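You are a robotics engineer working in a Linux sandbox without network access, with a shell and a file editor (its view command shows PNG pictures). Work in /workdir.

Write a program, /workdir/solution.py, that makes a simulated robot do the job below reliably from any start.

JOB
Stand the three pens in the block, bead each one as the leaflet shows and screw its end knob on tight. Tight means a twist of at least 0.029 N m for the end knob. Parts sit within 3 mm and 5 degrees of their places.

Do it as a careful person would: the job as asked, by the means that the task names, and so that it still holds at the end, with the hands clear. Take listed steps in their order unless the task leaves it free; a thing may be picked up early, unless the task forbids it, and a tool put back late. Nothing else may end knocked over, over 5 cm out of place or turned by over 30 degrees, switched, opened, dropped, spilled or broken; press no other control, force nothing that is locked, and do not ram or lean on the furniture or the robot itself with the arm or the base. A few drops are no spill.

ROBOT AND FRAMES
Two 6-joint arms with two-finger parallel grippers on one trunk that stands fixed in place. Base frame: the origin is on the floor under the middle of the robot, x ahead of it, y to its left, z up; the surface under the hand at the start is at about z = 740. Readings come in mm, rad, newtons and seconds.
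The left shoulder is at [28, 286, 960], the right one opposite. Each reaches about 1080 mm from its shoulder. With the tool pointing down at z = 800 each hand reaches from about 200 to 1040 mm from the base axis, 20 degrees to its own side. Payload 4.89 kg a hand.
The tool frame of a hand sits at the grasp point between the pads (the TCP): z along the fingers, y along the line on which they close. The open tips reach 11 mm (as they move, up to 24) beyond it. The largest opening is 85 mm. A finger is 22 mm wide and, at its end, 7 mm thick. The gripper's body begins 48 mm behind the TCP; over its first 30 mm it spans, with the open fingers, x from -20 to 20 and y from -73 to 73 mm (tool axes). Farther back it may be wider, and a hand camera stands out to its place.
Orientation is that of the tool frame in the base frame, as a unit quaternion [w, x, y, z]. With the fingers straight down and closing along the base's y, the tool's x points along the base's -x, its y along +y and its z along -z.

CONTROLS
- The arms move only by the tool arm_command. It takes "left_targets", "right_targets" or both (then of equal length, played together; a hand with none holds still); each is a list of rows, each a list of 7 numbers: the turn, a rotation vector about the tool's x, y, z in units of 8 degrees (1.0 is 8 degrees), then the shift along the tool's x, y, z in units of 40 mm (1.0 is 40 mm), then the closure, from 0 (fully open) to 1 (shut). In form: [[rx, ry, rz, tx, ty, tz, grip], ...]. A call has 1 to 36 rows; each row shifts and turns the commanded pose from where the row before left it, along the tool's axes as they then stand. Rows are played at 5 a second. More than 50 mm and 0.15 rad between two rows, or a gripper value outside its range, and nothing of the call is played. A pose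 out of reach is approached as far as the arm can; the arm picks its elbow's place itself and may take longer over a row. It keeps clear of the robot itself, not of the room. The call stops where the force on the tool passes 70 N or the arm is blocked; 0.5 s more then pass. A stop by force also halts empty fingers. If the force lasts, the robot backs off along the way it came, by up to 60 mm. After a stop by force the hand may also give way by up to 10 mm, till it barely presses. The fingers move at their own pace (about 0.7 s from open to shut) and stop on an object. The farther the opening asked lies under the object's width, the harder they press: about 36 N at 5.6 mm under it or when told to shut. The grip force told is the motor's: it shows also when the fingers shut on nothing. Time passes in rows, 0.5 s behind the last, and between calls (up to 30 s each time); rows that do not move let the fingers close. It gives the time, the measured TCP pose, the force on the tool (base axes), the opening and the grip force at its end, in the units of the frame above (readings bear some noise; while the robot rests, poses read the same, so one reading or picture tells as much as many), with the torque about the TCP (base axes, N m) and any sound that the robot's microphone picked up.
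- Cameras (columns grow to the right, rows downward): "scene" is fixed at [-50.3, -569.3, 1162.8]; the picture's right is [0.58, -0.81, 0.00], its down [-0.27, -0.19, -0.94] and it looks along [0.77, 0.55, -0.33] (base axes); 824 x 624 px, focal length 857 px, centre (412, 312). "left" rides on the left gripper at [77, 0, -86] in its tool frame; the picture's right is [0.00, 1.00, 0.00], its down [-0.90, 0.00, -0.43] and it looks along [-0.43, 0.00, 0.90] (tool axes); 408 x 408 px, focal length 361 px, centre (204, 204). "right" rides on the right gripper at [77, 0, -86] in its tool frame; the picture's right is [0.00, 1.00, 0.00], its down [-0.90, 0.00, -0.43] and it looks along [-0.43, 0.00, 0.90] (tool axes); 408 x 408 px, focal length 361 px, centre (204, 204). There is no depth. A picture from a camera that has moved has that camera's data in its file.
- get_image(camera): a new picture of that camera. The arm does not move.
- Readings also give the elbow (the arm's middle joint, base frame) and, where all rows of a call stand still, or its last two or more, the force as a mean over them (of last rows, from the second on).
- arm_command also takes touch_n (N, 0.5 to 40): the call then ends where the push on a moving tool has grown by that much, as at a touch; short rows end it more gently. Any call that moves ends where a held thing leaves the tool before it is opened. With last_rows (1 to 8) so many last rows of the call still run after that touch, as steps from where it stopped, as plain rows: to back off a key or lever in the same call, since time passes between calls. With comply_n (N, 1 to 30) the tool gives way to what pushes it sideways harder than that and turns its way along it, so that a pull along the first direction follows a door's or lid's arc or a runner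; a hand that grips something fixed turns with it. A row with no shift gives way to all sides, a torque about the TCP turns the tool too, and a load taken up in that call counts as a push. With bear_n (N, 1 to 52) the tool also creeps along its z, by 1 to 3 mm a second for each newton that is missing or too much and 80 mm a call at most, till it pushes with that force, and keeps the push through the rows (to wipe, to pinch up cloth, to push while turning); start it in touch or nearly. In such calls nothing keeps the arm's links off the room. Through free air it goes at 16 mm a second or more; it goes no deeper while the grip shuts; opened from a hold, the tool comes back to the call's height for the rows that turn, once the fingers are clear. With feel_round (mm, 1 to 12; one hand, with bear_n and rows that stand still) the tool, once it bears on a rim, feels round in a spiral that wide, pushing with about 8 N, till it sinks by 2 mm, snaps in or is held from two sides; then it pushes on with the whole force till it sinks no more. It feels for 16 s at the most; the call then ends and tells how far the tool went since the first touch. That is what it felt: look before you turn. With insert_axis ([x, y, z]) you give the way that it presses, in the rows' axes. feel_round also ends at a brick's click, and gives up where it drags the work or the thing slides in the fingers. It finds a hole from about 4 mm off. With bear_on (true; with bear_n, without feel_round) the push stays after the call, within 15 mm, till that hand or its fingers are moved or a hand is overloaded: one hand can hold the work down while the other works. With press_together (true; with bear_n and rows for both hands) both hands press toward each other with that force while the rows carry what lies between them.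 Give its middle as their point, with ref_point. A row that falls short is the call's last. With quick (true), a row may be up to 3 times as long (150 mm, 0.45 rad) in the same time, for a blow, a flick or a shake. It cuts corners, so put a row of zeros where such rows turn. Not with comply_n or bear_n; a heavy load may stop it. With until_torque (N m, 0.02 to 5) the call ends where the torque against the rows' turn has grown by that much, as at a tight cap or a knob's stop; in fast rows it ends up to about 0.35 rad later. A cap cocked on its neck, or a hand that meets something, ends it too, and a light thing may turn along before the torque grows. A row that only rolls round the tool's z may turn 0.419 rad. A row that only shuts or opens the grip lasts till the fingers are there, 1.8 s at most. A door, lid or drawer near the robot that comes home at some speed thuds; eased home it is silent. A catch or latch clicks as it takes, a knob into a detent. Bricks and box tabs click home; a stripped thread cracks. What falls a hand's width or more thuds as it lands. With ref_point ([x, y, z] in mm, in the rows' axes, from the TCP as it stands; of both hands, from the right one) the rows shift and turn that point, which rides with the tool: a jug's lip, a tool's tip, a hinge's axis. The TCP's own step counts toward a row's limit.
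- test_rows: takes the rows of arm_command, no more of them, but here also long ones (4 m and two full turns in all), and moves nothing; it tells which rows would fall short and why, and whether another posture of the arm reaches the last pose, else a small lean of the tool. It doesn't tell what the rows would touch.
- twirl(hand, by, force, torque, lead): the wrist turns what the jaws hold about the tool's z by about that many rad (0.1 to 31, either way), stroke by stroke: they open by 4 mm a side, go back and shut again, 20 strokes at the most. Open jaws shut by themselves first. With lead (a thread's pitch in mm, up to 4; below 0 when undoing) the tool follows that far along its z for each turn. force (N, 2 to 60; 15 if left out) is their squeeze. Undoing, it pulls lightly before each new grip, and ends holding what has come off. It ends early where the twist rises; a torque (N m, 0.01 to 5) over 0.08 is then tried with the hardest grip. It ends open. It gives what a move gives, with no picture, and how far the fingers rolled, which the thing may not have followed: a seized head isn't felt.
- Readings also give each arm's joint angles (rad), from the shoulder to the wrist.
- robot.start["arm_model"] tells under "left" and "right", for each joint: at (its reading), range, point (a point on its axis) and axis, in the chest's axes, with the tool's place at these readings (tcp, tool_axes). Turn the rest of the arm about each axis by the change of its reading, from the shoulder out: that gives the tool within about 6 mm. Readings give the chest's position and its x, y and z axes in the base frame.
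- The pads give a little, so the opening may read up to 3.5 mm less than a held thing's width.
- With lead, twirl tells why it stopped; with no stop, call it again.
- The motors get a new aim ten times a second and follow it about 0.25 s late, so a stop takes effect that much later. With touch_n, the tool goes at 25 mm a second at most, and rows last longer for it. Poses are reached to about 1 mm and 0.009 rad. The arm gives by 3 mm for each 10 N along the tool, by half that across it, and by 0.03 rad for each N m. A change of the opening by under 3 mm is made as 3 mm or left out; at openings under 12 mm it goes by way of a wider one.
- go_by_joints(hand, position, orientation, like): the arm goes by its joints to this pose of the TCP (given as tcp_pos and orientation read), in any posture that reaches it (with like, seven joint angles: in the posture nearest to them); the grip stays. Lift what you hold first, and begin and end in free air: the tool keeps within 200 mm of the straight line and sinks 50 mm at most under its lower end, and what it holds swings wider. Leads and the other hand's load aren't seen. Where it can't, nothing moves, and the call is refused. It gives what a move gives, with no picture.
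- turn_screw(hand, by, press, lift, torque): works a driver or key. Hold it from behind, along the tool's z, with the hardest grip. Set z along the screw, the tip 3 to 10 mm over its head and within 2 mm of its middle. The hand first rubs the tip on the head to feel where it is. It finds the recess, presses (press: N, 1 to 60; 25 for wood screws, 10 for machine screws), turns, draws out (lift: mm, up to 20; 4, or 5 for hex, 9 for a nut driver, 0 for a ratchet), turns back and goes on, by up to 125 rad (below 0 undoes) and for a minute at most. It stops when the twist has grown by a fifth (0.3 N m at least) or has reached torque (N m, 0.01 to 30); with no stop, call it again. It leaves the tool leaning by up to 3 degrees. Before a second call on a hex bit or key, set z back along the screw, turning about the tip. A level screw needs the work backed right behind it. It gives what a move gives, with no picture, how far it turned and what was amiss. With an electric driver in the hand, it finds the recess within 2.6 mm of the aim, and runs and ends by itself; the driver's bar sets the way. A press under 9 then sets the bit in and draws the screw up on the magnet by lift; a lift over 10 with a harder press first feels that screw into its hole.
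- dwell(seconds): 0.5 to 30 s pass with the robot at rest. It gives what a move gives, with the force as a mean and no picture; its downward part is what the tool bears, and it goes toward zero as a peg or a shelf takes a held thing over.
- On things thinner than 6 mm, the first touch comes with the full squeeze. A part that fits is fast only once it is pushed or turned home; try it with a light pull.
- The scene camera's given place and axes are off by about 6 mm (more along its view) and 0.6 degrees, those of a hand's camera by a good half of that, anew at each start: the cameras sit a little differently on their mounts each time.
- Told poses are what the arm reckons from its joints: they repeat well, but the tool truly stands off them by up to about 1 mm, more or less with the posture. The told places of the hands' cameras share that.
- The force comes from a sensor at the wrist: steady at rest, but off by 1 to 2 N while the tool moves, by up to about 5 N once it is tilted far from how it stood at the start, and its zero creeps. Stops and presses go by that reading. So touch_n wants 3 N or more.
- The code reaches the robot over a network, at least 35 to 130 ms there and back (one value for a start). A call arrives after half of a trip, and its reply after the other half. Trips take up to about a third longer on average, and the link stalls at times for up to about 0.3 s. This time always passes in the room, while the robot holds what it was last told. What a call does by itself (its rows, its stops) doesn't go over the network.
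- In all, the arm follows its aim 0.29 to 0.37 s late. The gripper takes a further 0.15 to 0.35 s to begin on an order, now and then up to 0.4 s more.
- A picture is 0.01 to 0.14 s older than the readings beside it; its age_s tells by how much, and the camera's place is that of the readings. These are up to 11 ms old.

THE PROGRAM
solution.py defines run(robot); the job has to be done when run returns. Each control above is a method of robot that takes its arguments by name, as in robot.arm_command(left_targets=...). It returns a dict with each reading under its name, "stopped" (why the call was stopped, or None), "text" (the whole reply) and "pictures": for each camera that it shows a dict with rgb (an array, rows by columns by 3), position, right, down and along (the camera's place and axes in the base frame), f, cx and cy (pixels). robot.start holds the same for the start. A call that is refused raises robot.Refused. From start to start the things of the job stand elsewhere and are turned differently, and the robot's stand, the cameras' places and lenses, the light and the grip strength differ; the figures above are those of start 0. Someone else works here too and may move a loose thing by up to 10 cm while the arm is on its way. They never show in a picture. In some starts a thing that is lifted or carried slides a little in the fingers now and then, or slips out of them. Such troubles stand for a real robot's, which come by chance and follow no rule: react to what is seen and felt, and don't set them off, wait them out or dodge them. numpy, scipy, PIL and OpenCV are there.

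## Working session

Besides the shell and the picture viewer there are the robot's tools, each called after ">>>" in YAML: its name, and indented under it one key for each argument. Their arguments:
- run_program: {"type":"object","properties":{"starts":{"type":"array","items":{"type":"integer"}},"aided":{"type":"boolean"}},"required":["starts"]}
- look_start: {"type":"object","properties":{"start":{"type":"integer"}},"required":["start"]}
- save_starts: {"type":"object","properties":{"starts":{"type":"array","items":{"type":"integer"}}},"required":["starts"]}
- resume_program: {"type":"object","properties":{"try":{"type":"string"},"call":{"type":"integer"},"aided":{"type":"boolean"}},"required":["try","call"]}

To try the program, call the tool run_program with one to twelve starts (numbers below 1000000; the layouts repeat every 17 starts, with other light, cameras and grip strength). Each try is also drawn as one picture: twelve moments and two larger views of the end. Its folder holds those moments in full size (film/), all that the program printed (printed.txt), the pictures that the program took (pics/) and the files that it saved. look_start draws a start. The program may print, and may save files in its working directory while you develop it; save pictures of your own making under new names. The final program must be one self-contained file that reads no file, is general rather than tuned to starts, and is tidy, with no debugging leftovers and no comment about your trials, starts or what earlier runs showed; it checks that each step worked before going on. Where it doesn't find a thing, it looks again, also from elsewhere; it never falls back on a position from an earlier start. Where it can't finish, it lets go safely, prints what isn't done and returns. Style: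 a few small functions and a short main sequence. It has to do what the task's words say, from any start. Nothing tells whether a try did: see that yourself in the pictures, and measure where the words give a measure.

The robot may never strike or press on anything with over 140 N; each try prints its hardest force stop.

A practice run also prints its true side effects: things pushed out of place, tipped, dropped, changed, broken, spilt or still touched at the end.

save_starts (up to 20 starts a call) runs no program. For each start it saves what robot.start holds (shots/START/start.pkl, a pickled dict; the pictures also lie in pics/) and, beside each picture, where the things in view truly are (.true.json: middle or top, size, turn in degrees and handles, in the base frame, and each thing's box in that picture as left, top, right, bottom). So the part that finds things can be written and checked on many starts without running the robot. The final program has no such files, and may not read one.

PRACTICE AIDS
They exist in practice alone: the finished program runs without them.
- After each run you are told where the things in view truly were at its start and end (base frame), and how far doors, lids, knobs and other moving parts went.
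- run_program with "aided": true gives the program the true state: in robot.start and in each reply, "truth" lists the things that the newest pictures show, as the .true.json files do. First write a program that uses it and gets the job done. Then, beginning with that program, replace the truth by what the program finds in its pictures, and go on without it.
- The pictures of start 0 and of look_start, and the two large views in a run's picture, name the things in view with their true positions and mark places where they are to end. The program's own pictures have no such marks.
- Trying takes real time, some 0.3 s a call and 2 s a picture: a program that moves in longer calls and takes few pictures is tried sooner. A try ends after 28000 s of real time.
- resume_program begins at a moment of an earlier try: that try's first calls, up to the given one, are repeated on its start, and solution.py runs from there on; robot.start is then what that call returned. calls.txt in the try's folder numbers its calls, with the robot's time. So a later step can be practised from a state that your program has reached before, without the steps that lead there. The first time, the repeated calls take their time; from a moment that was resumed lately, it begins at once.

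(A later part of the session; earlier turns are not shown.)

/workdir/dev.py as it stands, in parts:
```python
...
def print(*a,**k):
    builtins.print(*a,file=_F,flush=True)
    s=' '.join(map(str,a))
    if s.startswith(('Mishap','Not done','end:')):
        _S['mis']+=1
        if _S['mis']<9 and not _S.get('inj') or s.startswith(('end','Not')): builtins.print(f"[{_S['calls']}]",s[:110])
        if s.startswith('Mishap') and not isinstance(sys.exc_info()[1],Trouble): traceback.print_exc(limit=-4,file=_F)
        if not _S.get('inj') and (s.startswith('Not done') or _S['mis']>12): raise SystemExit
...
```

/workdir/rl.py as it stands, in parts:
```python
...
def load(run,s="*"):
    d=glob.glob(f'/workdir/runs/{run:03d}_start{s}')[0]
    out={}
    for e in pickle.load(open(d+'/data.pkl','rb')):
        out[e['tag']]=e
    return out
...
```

>>> run_program:
  starts: [102,103,104,105,106,107,108,109,110,111,112,113]

```text
start 102: the program ran to its end; ended at 1813 s after 769 calls; force stops 0; side effects: none; picture: runs/031_start102/film.png
truly, at the start (base frame, mm): pen block middle [653.0, -18.0, 763.0], turned 166.0 degrees; beadable pen middle [674.0, 267.0, 761.0], turned -95.0 degrees; small bead middle [631.0, -261.0, 755.0], turned -70.0 degrees; large bead middle [495.0, -174.0, 757.0], turned 115.0 degrees; hexagon bead middle [581.0, -282.0, 755.0], turned 91.0 degrees; beadable pen middle [669.0, 214.0, 761.0], turned -95.0 degrees; hexagon bead middle [651.0, -120.0, 755.0], turned -128.0 degrees; large bead middle [581.0, -222.0, 757.0], turned 91.0 degrees; small bead middle [495.0, -213.0, 755.0], turned -108.0 degrees; beadable pen middle [679.0, 319.0, 761.0], turned -95.0 degrees; large bead middle [516.0, -273.0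, 757.0], turned 33.0 degrees; small bead middle [567.0, -90.0, 748.0], turned 106.0 degrees; hexagon bead middle [494.0, -128.0, 755.0], turned -160.0 degrees; end knob middle [460.0, -163.0, 755.0], turned 91.0 degrees; end knob middle [461.0, -223.0, 755.0], turned 91.0 degrees; end knob middle [461.0, -283.0, 755.0], turned 91.0 degrees
truly, at the end (base frame, mm): pen block middle [653.0, -18.0, 763.0], turned 166.0 degrees; beadable pen middle [713.0, -34.0, 814.0], turned -145.0 degrees; small bead middle [713.0, -34.0, 836.0], turned 1.0 degrees; large bead middle [713.0, -35.0, 852.0], turned 143.0 degrees; hexagon bead middle [713.0, -35.0, 868.0], turned 158.0 degrees; beadable pen middle [653.0, -19.0, 814.0], turned -113.0 degrees; hexagon bead middle [653.0, -20.0, 836.0], turned -79.0 degrees; large bead middle [653.0, -20.0, 852.0], turned 144.0 degrees; small bead middle [653.0, -21.0, 868.0], turned -105.0 degrees; beadable pen middle [593.0, -4.0, 814.0], turned -129.0 degrees; large bead middle [592.0, -4.0, 838.0], turned 92.0 degrees; small bead middle [592.0, -4.0, 854.0], turned 66.0 degrees; hexagon bead middle [592.0, -4.0, 868.0], turned -134.0 degrees; end knob middle [592.0, -4.0, 882.0], turned 119.0 degrees; end knob middle [653.0, -21.0, 882.0], turned 120.0 degrees; end knob middle [713.0, -35.0, 882.0], turned 129.0 degrees

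start 103: the program ran to its end; ended at 2608 s after 1143 calls; force stops 0; side effects: none; picture: runs/031_start103/film.png
truly, at the start (base frame, mm): pen block middle [786.0, 7.0, 763.0], turned 8.0 degrees; beadable pen middle [748.0, 221.0, 761.0], turned -99.0 degrees; small bead middle [553.0, -325.0, 748.0], turned -89.0 degrees; large bead middle [778.0, -150.0, 757.0], turned -141.0 degrees; hexagon bead middle [755.0, -324.0, 755.0], turned 95.0 degrees; beadable pen middle [740.0, 168.0, 761.0], turned -99.0 degrees; hexagon bead middle [653.0, -181.0, 755.0], turned -22.0 degrees; large bead middle [750.0, -264.0, 757.0], turned 95.0 degrees; small bead middle [690.0, -270.0, 755.0], turned 95.0 degrees; beadable pen middle [757.0, 272.0, 761.0], turned -99.0 degrees; large bead middle [695.0, -329.0, 757.0], turned 95.0 degrees; small bead middle [586.0, -168.0, 755.0], turned -32.0 degrees; hexagon bead middle [738.0, -164.0, 755.0], turned -2.0 degrees; end knob middle [625.0, -215.0, 755.0], turned 95.0 degrees; end knob middle [630.0, -275.0, 755.0], turned 95.0 degrees; end knob middle [635.0, -335.0, 755.0], turned 95.0 degrees
truly, at the end (base frame, mm): pen block middle [785.0, 7.0, 763.0], turned 8.0 degrees; beadable pen middle [725.0, -2.0, 814.0], turned -113.0 degrees; small bead middle [725.0, -2.0, 836.0], turned -178.0 degrees; large bead middle [725.0, -3.0, 852.0], turned 130.0 degrees; hexagon bead middle [725.0, -3.0, 868.0], turned 162.0 degrees; beadable pen middle [786.0, 7.0, 814.0], turned -162.0 degrees; hexagon bead middle [785.0, 6.0, 836.0], turned 33.0 degrees; large bead middle [786.0, 6.0, 852.0], turned 133.0 degrees; small bead middle [785.0, 6.0, 868.0], turned -49.0 degrees; beadable pen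 middle [846.0, 16.0, 814.0], turned -161.0 degrees; large bead middle [846.0, 15.0, 838.0], turned 54.0 degrees; small bead middle [845.0, 14.0, 854.0], turned -163.0 degrees; hexagon bead middle [845.0, 14.0, 868.0], turned -59.0 degrees; end knob middle [725.0, -3.0, 882.0], turned 133.0 degrees; end knob middle [786.0, 5.0, 882.0], turned 112.0 degrees; end knob middle [845.0, 14.0, 882.0], turned 56.0 degrees
Mishap: the left arm stopped in row 12 (left hand): the held thing left the tool; the commanded pose is now the measured one
Mishap: the black part does not go onto the teal pen
Mishap: the black part has slid in the fingers

start 104: the program ran to its end; ended at 1721 s after 738 calls; force stops 0; side effects: none; picture: runs/031_start104/film.png
truly, at the start (base frame, mm): pen block middle [553.0, 67.0, 763.0], turned 40.0 degrees; beadable pen middle [548.0, 294.0, 761.0], turned -62.0 degrees; small bead middle [617.0, -279.0, 755.0], turned 86.0 degrees; large bead middle [512.0, -119.0, 757.0], turned 164.0 degrees; hexagon bead middle [558.0, -275.0, 755.0], turned 86.0 degrees; beadable pen middle [573.0, 248.0, 761.0], turned -62.0 degrees; hexagon bead middle [590.0, -173.0, 755.0], turned 130.0 degrees; large bead middle [561.0, -216.0, 757.0], turned 86.0 degrees; small bead middle [501.0, -212.0, 755.0], turned 86.0 degrees; beadable pen middle [523.0, 340.0, 761.0], turned -62.0 degrees; large bead middle [522.0, -279.0, 757.0], turned -30.0 degrees; small bead middle [396.0, -98.0, 747.0], turned -73.0 degrees; hexagon bead middle [476.0, -264.0, 755.0], turned 40.0 degrees; end knob middle [445.0, -148.0, 755.0], turned 86.0 degrees; end knob middle [442.0, -208.0, 755.0], turned 86.0 degrees; end knob middle [438.0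, -268.0, 755.0], turned 86.0 degrees
truly, at the end (base frame, mm): pen block middle [553.0, 66.0, 763.0], turned 40.0 degrees; beadable pen middle [505.0, 26.0, 814.0], turned -130.0 degrees; small bead middle [505.0, 24.0, 836.0], turned 156.0 degrees; large bead middle [505.0, 24.0, 852.0], turned -141.0 degrees; hexagon bead middle [504.0, 24.0, 868.0], turned 172.0 degrees; beadable pen middle [553.0, 66.0, 814.0], turned -128.0 degrees; hexagon bead middle [552.0, 65.0, 836.0], turned 167.0 degrees; large bead middle [553.0, 64.0, 852.0], turned 158.0 degrees; small bead middle [553.0, 64.0, 868.0], turned 155.0 degrees; beadable pen middle [600.0, 106.0, 814.0], turned -145.0 degrees; large bead middle [601.0, 106.0, 838.0], turned -30.0 degrees; small bead middle [600.0, 106.0, 854.0], turned -49.0 degrees; hexagon bead middle [600.0, 106.0, 868.0], turned 53.0 degrees; end knob middle [600.0, 106.0, 882.0], turned 130.0 degrees; end knob middle [553.0, 64.0, 882.0], turned 116.0 degrees; end knob middle [505.0, 23.0, 882.0], turned 160.0 degrees

start 105: the program ran to its end; ended at 2239 s after 972 calls; force stops 0; side effects: none; picture: runs/031_start105/film.png
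truly, at the start (base frame, mm): pen block middle [833.0, 110.0, 763.0], turned 96.0 degrees; beadable pen middle [769.0, 314.0, 761.0], turned -110.0 degrees; small bead middle [761.0, -233.0, 755.0], turned 174.0 degrees; large bead middle [578.0, -65.0, 757.0], turned -22.0 degrees; hexagon bead middle [726.0, -227.0, 755.0], turned 89.0 degrees; beadable pen middle [751.0, 264.0, 761.0], turned -110.0 degrees; hexagon bead middle [726.0, -37.0, 749.0], turned 173.0 degrees; large bead middle [725.0, -152.0, 757.0], turned 29.0 degrees; small bead middle [667.0, -166.0, 755.0], turned 89.0 degrees; beadable pen middle [787.0, 363.0, 761.0], turned -110.0 degrees; large bead middle [646.0, -221.0, 757.0], turned 168.0 degrees; small bead middle [647.0, -106.0, 755.0], turned -47.0 degrees; hexagon bead middle [680.0, -55.0, 755.0], turned -91.0 degrees; end knob middle [613.0, -76.0, 755.0], turned -32.0 degrees; end knob middle [607.0, -165.0, 755.0], turned 89.0 degrees; end knob middle [606.0, -225.0, 755.0], turned 89.0 degrees
truly, at the end (base frame, mm): pen block middle [832.0, 111.0, 763.0], turned 96.0 degrees; beadable pen middle [840.0, 49.0, 814.0], turned -113.0 degrees; small bead middle [840.0, 48.0, 836.0], turned 74.0 degrees; large bead middle [841.0, 47.0, 852.0], turned 60.0 degrees; hexagon bead middle [841.0, 47.0, 868.0], turned 63.0 degrees; beadable pen middle [832.0, 110.0, 814.0], turned -94.0 degrees; hexagon bead middle [833.0, 110.0, 836.0], turned -111.0 degrees; large bead middle [832.0, 110.0, 852.0], turned -111.0 degrees; small bead middle [832.0, 109.0, 868.0], turned 151.0 degrees; beadable pen middle [825.0, 172.0, 814.0], turned -113.0 degrees; large bead middle [825.0, 172.0, 838.0], turned -93.0 degrees; small bead middle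 [826.0, 172.0, 854.0], turned 30.0 degrees; hexagon bead middle [826.0, 172.0, 868.0], turned -107.0 degrees; end knob middle [832.0, 109.0, 882.0], turned -2.0 degrees; end knob middle [841.0, 47.0, 882.0], turned 150.0 degrees; end knob middle [825.0, 172.0, 882.0], turned 132.0 degrees
Mishap: the teal part does not go onto the teal pen
Mishap: the right arm stopped in row 13 (right hand): the held thing left the tool; the commanded pose is now the measured one

start 106: the program ran to its end; ended at 2024 s after 839 calls; force stops 0; side effects: none; picture: runs/031_start106/film.png
truly, at the start (base frame, mm): pen block middle [669.0, 79.0, 763.0], turned -82.0 degrees; beadable pen middle [699.0, 290.0, 761.0], turned -92.0 degrees; small bead middle [524.0, -188.0, 755.0], turned -166.0 degrees; large bead middle [589.0, 3.0, 750.0], turned 42.0 degrees; hexagon bead middle [680.0, -228.0, 755.0], turned 90.0 degrees; beadable pen middle [697.0, 237.0, 761.0], turned -92.0 degrees; hexagon bead middle [718.0, -38.0, 749.0], turned -177.0 degrees; large bead middle [679.0, -168.0, 757.0], turned 90.0 degrees; small bead middle [619.0, -168.0, 755.0], turned 90.0 degrees; beadable pen middle [701.0, 342.0, 761.0], turned -92.0 degrees; large bead middle [620.0, -228.0, 757.0], turned 90.0 degrees; small bead middle [707.0, -92.0, 755.0], turned -176.0 degrees; hexagon bead middle [658.0, -134.0, 755.0], turned 7.0 degrees; end knob middle [559.0, -108.0, 755.0], turned 90.0 degrees; end knob middle [559.0, -168.0, 755.0], turned 90.0 degrees; end knob middle [560.0, -228.0, 755.0], turned 90.0 degrees
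truly, at the end (base frame, mm): pen block middle [669.0, 79.0, 763.0], turned -82.0 degrees; beadable pen middle [659.0, 139.0, 814.0], turned -113.0 degrees; small bead middle [659.0, 139.0, 836.0], turned 64.0 degrees; large bead middle [658.0, 138.0, 852.0], turned 119.0 degrees; hexagon bead middle [659.0, 138.0, 868.0], turned 174.0 degrees; beadable pen middle [668.0, 78.0, 814.0], turned -80.0 degrees; hexagon bead middle [668.0, 78.0, 836.0], turned -9.0 degrees; large bead middle [668.0, 78.0, 852.0], turned 151.0 degrees; small bead middle [667.0, 77.0, 868.0], turned 149.0 degrees; beadable pen middle [678.0, 18.0, 814.0], turned -84.0 degrees; large bead middle [678.0, 17.0, 838.0], turned 146.0 degrees; small bead middle [678.0, 18.0, 854.0], turned -125.0 degrees; hexagon bead middle [678.0, 17.0, 868.0], turned 44.0 degrees; end knob middle [678.0, 18.0, 882.0], turned 132.0 degrees; end knob middle [667.0, 77.0, 882.0], turned 106.0 degrees; end knob middle [658.0, 138.0, 882.0], turned 145.0 degrees

start 107: the program ran to its end; ended at 2130 s after 962 calls; force stops 0; side effects: none; picture: runs/031_start107/film.png
truly, at the start (base frame, mm): pen block middle [760.0, 93.0, 763.0], turned -128.0 degrees; beadable pen middle [739.0, 296.0, 761.0], turned -80.0 degrees; small bead middle [734.0, -190.0, 755.0], turned -145.0 degrees; large bead middle [639.0, -51.0, 757.0], turned -88.0 degrees; hexagon bead middle [682.0, -224.0, 755.0], turned 88.0 degrees; beadable pen middle [749.0, 243.0, 761.0], turned -80.0 degrees; hexagon bead middle [674.0, -84.0, 755.0], turned -170.0 degrees; large bead middle [685.0, -164.0, 757.0], turned 88.0 degrees; small bead middle [653.0, -166.0, 755.0], turned -171.0 degrees; beadable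 pen middle [730.0, 347.0, 761.0], turned -80.0 degrees; large bead middle [609.0, -215.0, 757.0], turned -67.0 degrees; small bead middle [700.0, -23.0, 747.0], turned 177.0 degrees; hexagon bead middle [757.0, -22.0, 747.0], turned 173.0 degrees; end knob middle [567.0, -99.0, 755.0], turned 88.0 degrees; end knob middle [565.0, -159.0, 755.0], turned 88.0 degrees; end knob middle [562.0, -219.0, 755.0], turned 88.0 degrees
truly, at the end (base frame, mm): pen block middle [759.0, 94.0, 763.0], turned -128.0 degrees; beadable pen middle [798.0, 142.0, 814.0], turned -115.0 degrees; small bead middle [798.0, 142.0, 836.0], turned 91.0 degrees; large bead middle [798.0, 142.0, 852.0], turned -97.0 degrees; hexagon bead middle [798.0, 142.0, 868.0], turned 68.0 degrees; beadable pen middle [760.0, 93.0, 814.0], turned -112.0 degrees; hexagon bead middle [760.0, 92.0, 836.0], turned -137.0 degrees; large bead middle [760.0, 92.0, 852.0], turned 95.0 degrees; small bead middle [760.0, 91.0, 868.0], turned -122.0 degrees; beadable pen middle [722.0, 44.0, 814.0], turned -115.0 degrees; large bead middle [722.0, 44.0, 838.0], turned 4.0 degrees; small bead middle [722.0, 43.0, 854.0], turned -62.0 degrees; hexagon bead middle [722.0, 44.0, 868.0], turned -135.0 degrees; end knob middle [722.0, 43.0, 882.0], turned 134.0 degrees; end knob middle [760.0, 91.0, 882.0], turned 124.0 degrees; end knob middle [798.0, 142.0, 882.0], turned 144.0 degrees
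Mishap: the white part does not go onto the pink pen

start 108: the program ran to its end; ended at 1811 s after 760 calls; force stops 0; side effects: none; picture: runs/031_start108/film.png
truly, at the start (base frame, mm): pen block middle [623.0, 9.0, 763.0], turned -58.0 degrees; beadable pen middle [593.0, 222.0, 761.0], turned -98.0 degrees; small bead middle [673.0, -321.0, 755.0], turned -88.0 degrees; large bead middle [536.0, -210.0, 757.0], turned -12.0 degrees; hexagon bead middle [608.0, -330.0, 755.0], turned 90.0 degrees; beadable pen middle [585.0, 170.0, 761.0], turned -98.0 degrees; hexagon bead middle [463.0, -142.0, 749.0], turned -175.0 degrees; large bead middle [608.0, -270.0, 757.0], turned 90.0 degrees; small bead middle [548.0, -270.0, 755.0], turned 90.0 degrees; beadable pen middle [600.0, 274.0, 761.0], turned -98.0 degrees; large bead middle [548.0, -330.0, 757.0], turned 90.0 degrees; small bead middle [448.0, -209.0, 754.0], turned 180.0 degrees; hexagon bead middle [604.0, -118.0, 747.0], turned -67.0 degrees; end knob middle [487.0, -211.0, 755.0], turned 90.0 degrees; end knob middle [488.0, -271.0, 755.0], turned 90.0 degrees; end knob middle [488.0, -331.0, 755.0], turned 90.0 degrees
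truly, at the end (base frame, mm): pen block middle [623.0, 8.0, 763.0], turned -58.0 degrees; beadable pen middle [590.0, 60.0, 814.0], turned -116.0 degrees; small bead middle [590.0, 60.0, 836.0], turned 14.0 degrees; large bead middle [590.0, 59.0, 852.0], turned 51.0 degrees; hexagon bead middle [590.0, 59.0, 868.0], turned 169.0 degrees; beadable pen middle [625.0, 8.0, 814.0], turned -67.0 degrees; hexagon bead middle [626.0, 7.0, 836.0], turned 167.0 degrees; large bead middle [626.0, 8.0, 852.0], turned 140.0 degrees; small bead middle [627.0, 8.0, 868.0], turned 159.0 degrees; beadable pen middle [657.0, -45.0, 814.0], turned -69.0 degrees; large bead middle [657.0, -45.0, 838.0], turned 167.0 degrees; small bead middle [657.0, -45.0, 854.0], turned -154.0 degrees; hexagon bead middle [657.0, -44.0, 868.0], turned -79.0 degrees; end knob middle [657.0, -44.0, 882.0], turned 138.0 degrees; end knob middle [590.0, 59.0, 882.0], turned 146.0 degrees; end knob middle [627.0, 8.0, 882.0], turned 144.0 degrees

start 109: the program ran to its end; ended at 2017 s after 856 calls; force stops 0; side effects: none; picture: runs/031_start109/film.png
truly, at the start (base frame, mm): pen block middle [758.0, 63.0, 763.0], turned 150.0 degrees; beadable pen middle [716.0, 270.0, 761.0], turned -91.0 degrees; small bead middle [766.0, -237.0, 755.0], turned -148.0 degrees; large bead middle [656.0, -71.0, 749.0], turned -96.0 degrees; hexagon bead middle [700.0, -273.0, 755.0], turned 95.0 degrees; beadable pen middle [715.0, 217.0, 761.0], turned -91.0 degrees; hexagon bead middle [749.0, -119.0, 755.0], turned 109.0 degrees; large bead middle [695.0, -213.0, 757.0], turned 95.0 degrees; small bead middle [606.0, -187.0, 755.0], turned 167.0 degrees; beadable pen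 middle [718.0, 322.0, 761.0], turned -91.0 degrees; large bead middle [640.0, -278.0, 757.0], turned 95.0 degrees; small bead middle [598.0, -119.0, 755.0], turned 179.0 degrees; hexagon bead middle [646.0, -153.0, 755.0], turned -18.0 degrees; end knob middle [517.0, -81.0, 746.0], turned -123.0 degrees; end knob middle [576.0, -223.0, 755.0], turned 95.0 degrees; end knob middle [581.0, -283.0, 755.0], turned 95.0 degrees
truly, at the end (base frame, mm): pen block middle [758.0, 63.0, 763.0], turned 150.0 degrees; beadable pen middle [812.0, 32.0, 814.0], turned -99.0 degrees; small bead middle [812.0, 32.0, 836.0], turned -96.0 degrees; large bead middle [812.0, 32.0, 852.0], turned -48.0 degrees; hexagon bead middle [812.0, 33.0, 868.0], turned 161.0 degrees; beadable pen middle [757.0, 63.0, 814.0], turned -112.0 degrees; hexagon bead middle [757.0, 64.0, 836.0], turned 165.0 degrees; large bead middle [757.0, 64.0, 852.0], turned 155.0 degrees; small bead middle [757.0, 64.0, 868.0], turned -135.0 degrees; beadable pen middle [704.0, 94.0, 814.0], turned -114.0 degrees; large bead middle [703.0, 94.0, 838.0], turned 155.0 degrees; small bead middle [704.0, 94.0, 854.0], turned -139.0 degrees; hexagon bead middle [704.0, 94.0, 868.0], turned 49.0 degrees; end knob middle [704.0, 94.0, 882.0], turned 168.0 degrees; end knob middle [812.0, 32.0, 882.0], turned 148.0 degrees; end knob middle [757.0, 63.0, 882.0], turned 116.0 degrees
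Mishap: the fingers did not close on the orange

start 110: the program ran to its end; ended at 1878 s after 822 calls; force stops 0; side effects: none; picture: runs/031_start110/film.png
truly, at the start (base frame, mm): pen block middle [614.0, -48.0, 763.0], turned -15.0 degrees; beadable pen middle [622.0, 187.0, 761.0], turned -89.0 degrees; small bead middle [669.0, -378.0, 755.0], turned 90.0 degrees; large bead middle [555.0, -222.0, 757.0], turned -89.0 degrees; hexagon bead middle [609.0, -378.0, 755.0], turned 90.0 degrees; beadable pen middle [623.0, 134.0, 761.0], turned -89.0 degrees; hexagon bead middle [467.0, -196.0, 749.0], turned 179.0 degrees; large bead middle [609.0, -318.0, 757.0], turned 90.0 degrees; small bead middle [549.0, -318.0, 755.0], turned 90.0 degrees; beadable pen middle [621.0, 239.0, 761.0], turned -89.0 degrees; large bead middle [569.0, -382.0, 757.0], turned 71.0 degrees; small bead middle [590.0, -230.0, 755.0], turned -174.0 degrees; hexagon bead middle [651.0, -192.0, 749.0], turned 176.0 degrees; end knob middle [488.0, -258.0, 755.0], turned 90.0 degrees; end knob middle [489.0, -318.0, 755.0], turned 90.0 degrees; end knob middle [489.0, -378.0, 755.0], turned 90.0 degrees
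truly, at the end (base frame, mm): pen block middle [614.0, -48.0, 763.0], turned -15.0 degrees; beadable pen middle [553.0, -32.0, 814.0], turned -129.0 degrees; small bead middle [553.0, -33.0, 836.0], turned -178.0 degrees; large bead middle [553.0, -33.0, 852.0], turned -62.0 degrees; hexagon bead middle [552.0, -34.0, 868.0], turned 165.0 degrees; beadable pen middle [613.0, -48.0, 814.0], turned 174.0 degrees; hexagon bead middle [613.0, -47.0, 836.0], turned -137.0 degrees; large bead middle [614.0, -48.0, 852.0], turned 146.0 degrees; small bead middle [613.0, -48.0, 868.0], turned 158.0 degrees; beadable pen middle [673.0, -63.0, 814.0], turned 172.0 degrees; large bead middle [673.0, -63.0, 838.0], turned -176.0 degrees; small bead middle [673.0, -63.0, 854.0], turned -127.0 degrees; hexagon bead middle [673.0, -63.0, 868.0], turned -22.0 degrees; end knob middle [673.0, -63.0, 882.0], turned 133.0 degrees; end knob middle [553.0, -34.0, 882.0], turned 152.0 degrees; end knob middle [613.0, -48.0, 882.0], turned 147.0 degrees

start 111: the program ran to its end; ended at 1822 s after 806 calls; force stops 0; side effects: none; picture: runs/031_start111/film.png
truly, at the start (base frame, mm): pen block middle [664.0, -29.0, 763.0], turned 180.0 degrees; beadable pen middle [676.0, 184.0, 761.0], turned -68.0 degrees; small bead middle [686.0, -378.0, 755.0], turned 85.0 degrees; large bead middle [498.0, -197.0, 757.0], turned -171.0 degrees; hexagon bead middle [615.0, -376.0, 755.0], turned 144.0 degrees; beadable pen middle [696.0, 135.0, 761.0], turned -68.0 degrees; hexagon bead middle [699.0, -220.0, 755.0], turned -106.0 degrees; large bead middle [632.0, -313.0, 757.0], turned 85.0 degrees; small bead middle [478.0, -328.0, 755.0], turned -60.0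 degrees; beadable pen middle [656.0, 232.0, 761.0], turned -68.0 degrees; large bead middle [543.0, -351.0, 757.0], turned -149.0 degrees; small bead middle [551.0, -232.0, 755.0], turned -24.0 degrees; hexagon bead middle [692.0, -319.0, 755.0], turned 85.0 degrees; end knob middle [518.0, -243.0, 755.0], turned 85.0 degrees; end knob middle [512.0, -303.0, 755.0], turned 85.0 degrees; end knob middle [507.0, -362.0, 755.0], turned 85.0 degrees
truly, at the end (base frame, mm): pen block middle [660.0, -28.0, 763.0], turned 179.0 degrees; beadable pen middle [723.0, -30.0, 814.0], turned -130.0 degrees; small bead middle [723.0, -31.0, 836.0], turned 153.0 degrees; large bead middle [723.0, -31.0, 852.0], turned -122.0 degrees; hexagon bead middle [724.0, -31.0, 868.0], turned -142.0 degrees; beadable pen middle [659.0, -30.0, 814.0], turned -112.0 degrees; hexagon bead middle [659.0, -30.0, 836.0], turned -78.0 degrees; large bead middle [659.0, -31.0, 852.0], turned 146.0 degrees; small bead middle [658.0, -31.0, 868.0], turned 27.0 degrees; beadable pen middle [598.0, -28.0, 814.0], turned -131.0 degrees; large bead middle [598.0, -28.0, 838.0], turned -39.0 degrees; small bead middle [598.0, -29.0, 854.0], turned -36.0 degrees; hexagon bead middle [597.0, -28.0, 868.0], turned 42.0 degrees; end knob middle [724.0, -31.0, 882.0], turned 141.0 degrees; end knob middle [658.0, -31.0, 882.0], turned 140.0 degrees; end knob middle [598.0, -28.0, 882.0], turned 150.0 degrees
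Mishap: the green part has slid in the fingers

start 112: the program ran to its end; ended at 1879 s after 807 calls; force stops 0; side effects: none; picture: runs/031_start112/film.png
truly, at the start (base frame, mm): pen block middle [608.0, -77.0, 763.0], turned 37.0 degrees; beadable pen middle [590.0, 139.0, 761.0], turned -121.0 degrees; small bead middle [586.0, -360.0, 755.0], turned 180.0 degrees; large bead middle [598.0, -150.0, 750.0], turned 7.0 degrees; hexagon bead middle [556.0, -369.0, 755.0], turned 89.0 degrees; beadable pen middle [563.0, 94.0, 761.0], turned -121.0 degrees; hexagon bead middle [469.0, -298.0, 755.0], turned -99.0 degrees; large bead middle [557.0, -309.0, 757.0], turned 89.0 degrees; small bead middle [383.0, -222.0, 747.0], turned -73.0 degrees; beadable pen middle [617.0, 183.0, 761.0], turned -121.0 degrees; large bead middle [471.0, -374.0, 757.0], turned 29.0 degrees; small bead middle [471.0, -199.0, 755.0], turned -71.0 degrees; hexagon bead middle [607.0, -271.0, 755.0], turned 66.0 degrees; end knob middle [438.0, -247.0, 755.0], turned 89.0 degrees; end knob middle [437.0, -307.0, 755.0], turned 89.0 degrees; end knob middle [436.0, -367.0, 755.0], turned 89.0 degrees
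truly, at the end (base frame, mm): pen block middle [610.0, -74.0, 763.0], turned 37.0 degrees; beadable pen middle [560.0, -112.0, 814.0], turned -130.0 degrees; small bead middle [560.0, -112.0, 836.0], turned -53.0 degrees; large bead middle [561.0, -111.0, 852.0], turned -104.0 degrees; hexagon bead middle [561.0, -111.0, 868.0], turned 158.0 degrees; beadable pen middle [609.0, -75.0, 814.0], turned -137.0 degrees; hexagon bead middle [609.0, -76.0, 836.0], turned 41.0 degrees; large bead middle [609.0, -75.0, 852.0], turned 146.0 degrees; small bead middle [609.0, -76.0, 868.0], turned -14.0 degrees; beadable pen middle [660.0, -37.0, 814.0], turned -148.0 degrees; large bead middle [660.0, -37.0, 838.0], turned 56.0 degrees; small bead middle [660.0, -37.0, 854.0], turned -19.0 degrees; hexagon bead middle [660.0, -36.0, 868.0], turned 100.0 degrees; end knob middle [560.0, -112.0, 882.0], turned 137.0 degrees; end knob middle [660.0, -36.0, 882.0], turned 151.0 degrees; end knob middle [608.0, -76.0, 882.0], turned 135.0 degrees
Mishap: the black part has slid in the fingers

start 113: the program ran to its end; ended at 1960 s after 869 calls; force stops 0; side effects: none; picture: runs/031_start113/film.png
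truly, at the start (base frame, mm): pen block middle [729.0, -69.0, 763.0], turned 35.0 degrees; beadable pen middle [676.0, 129.0, 761.0], turned -109.0 degrees; small bead middle [654.0, -334.0, 755.0], turned 160.0 degrees; large bead middle [712.0, -255.0, 757.0], turned 86.0 degrees; hexagon bead middle [703.0, -375.0, 755.0], turned 86.0 degrees; beadable pen middle [659.0, 79.0, 761.0], turned -109.0 degrees; hexagon bead middle [771.0, -233.0, 755.0], turned 40.0 degrees; large bead middle [584.0, -269.0, 757.0], turned 92.0 degrees; small bead middle [544.0, -196.0, 747.0], turned 134.0 degrees; beadable pen middle [693.0, 179.0, 761.0], turned -109.0 degrees; large bead middle [548.0, -351.0, 757.0], turned -17.0 degrees; small bead middle [762.0, -277.0, 755.0], turned 119.0 degrees; hexagon bead middle [631.0, -287.0, 755.0], turned -62.0 degrees; end knob middle [627.0, -181.0, 747.0], turned 63.0 degrees; end knob middle [588.0, -306.0, 755.0], turned 86.0 degrees; end knob middle [583.0, -366.0, 755.0], turned 86.0 degrees
truly, at the end (base frame, mm): pen block middle [730.0, -68.0, 763.0], turned 35.0 degrees; beadable pen middle [679.0, -105.0, 814.0], turned -131.0 degrees; small bead middle [679.0, -105.0, 836.0], turned -128.0 degrees; large bead middle [679.0, -106.0, 852.0], turned 143.0 degrees; hexagon bead middle [679.0, -107.0, 868.0], turned 152.0 degrees; beadable pen middle [729.0, -69.0, 814.0], turned -149.0 degrees; hexagon bead middle [730.0, -69.0, 836.0], turned 152.0 degrees; large bead middle [729.0, -69.0, 852.0], turned 146.0 degrees; small bead middle [730.0, -70.0, 868.0], turned 17.0 degrees; beadable pen middle [780.0, -33.0, 814.0], turned -141.0 degrees; large bead middle [780.0, -33.0, 838.0], turned -62.0 degrees; small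 bead middle [780.0, -34.0, 854.0], turned 177.0 degrees; hexagon bead middle [780.0, -34.0, 868.0], turned -18.0 degrees; end knob middle [780.0, -33.0, 882.0], turned -69.0 degrees; end knob middle [679.0, -106.0, 882.0], turned 120.0 degrees; end knob middle [729.0, -70.0, 882.0], turned 134.0 degrees
```

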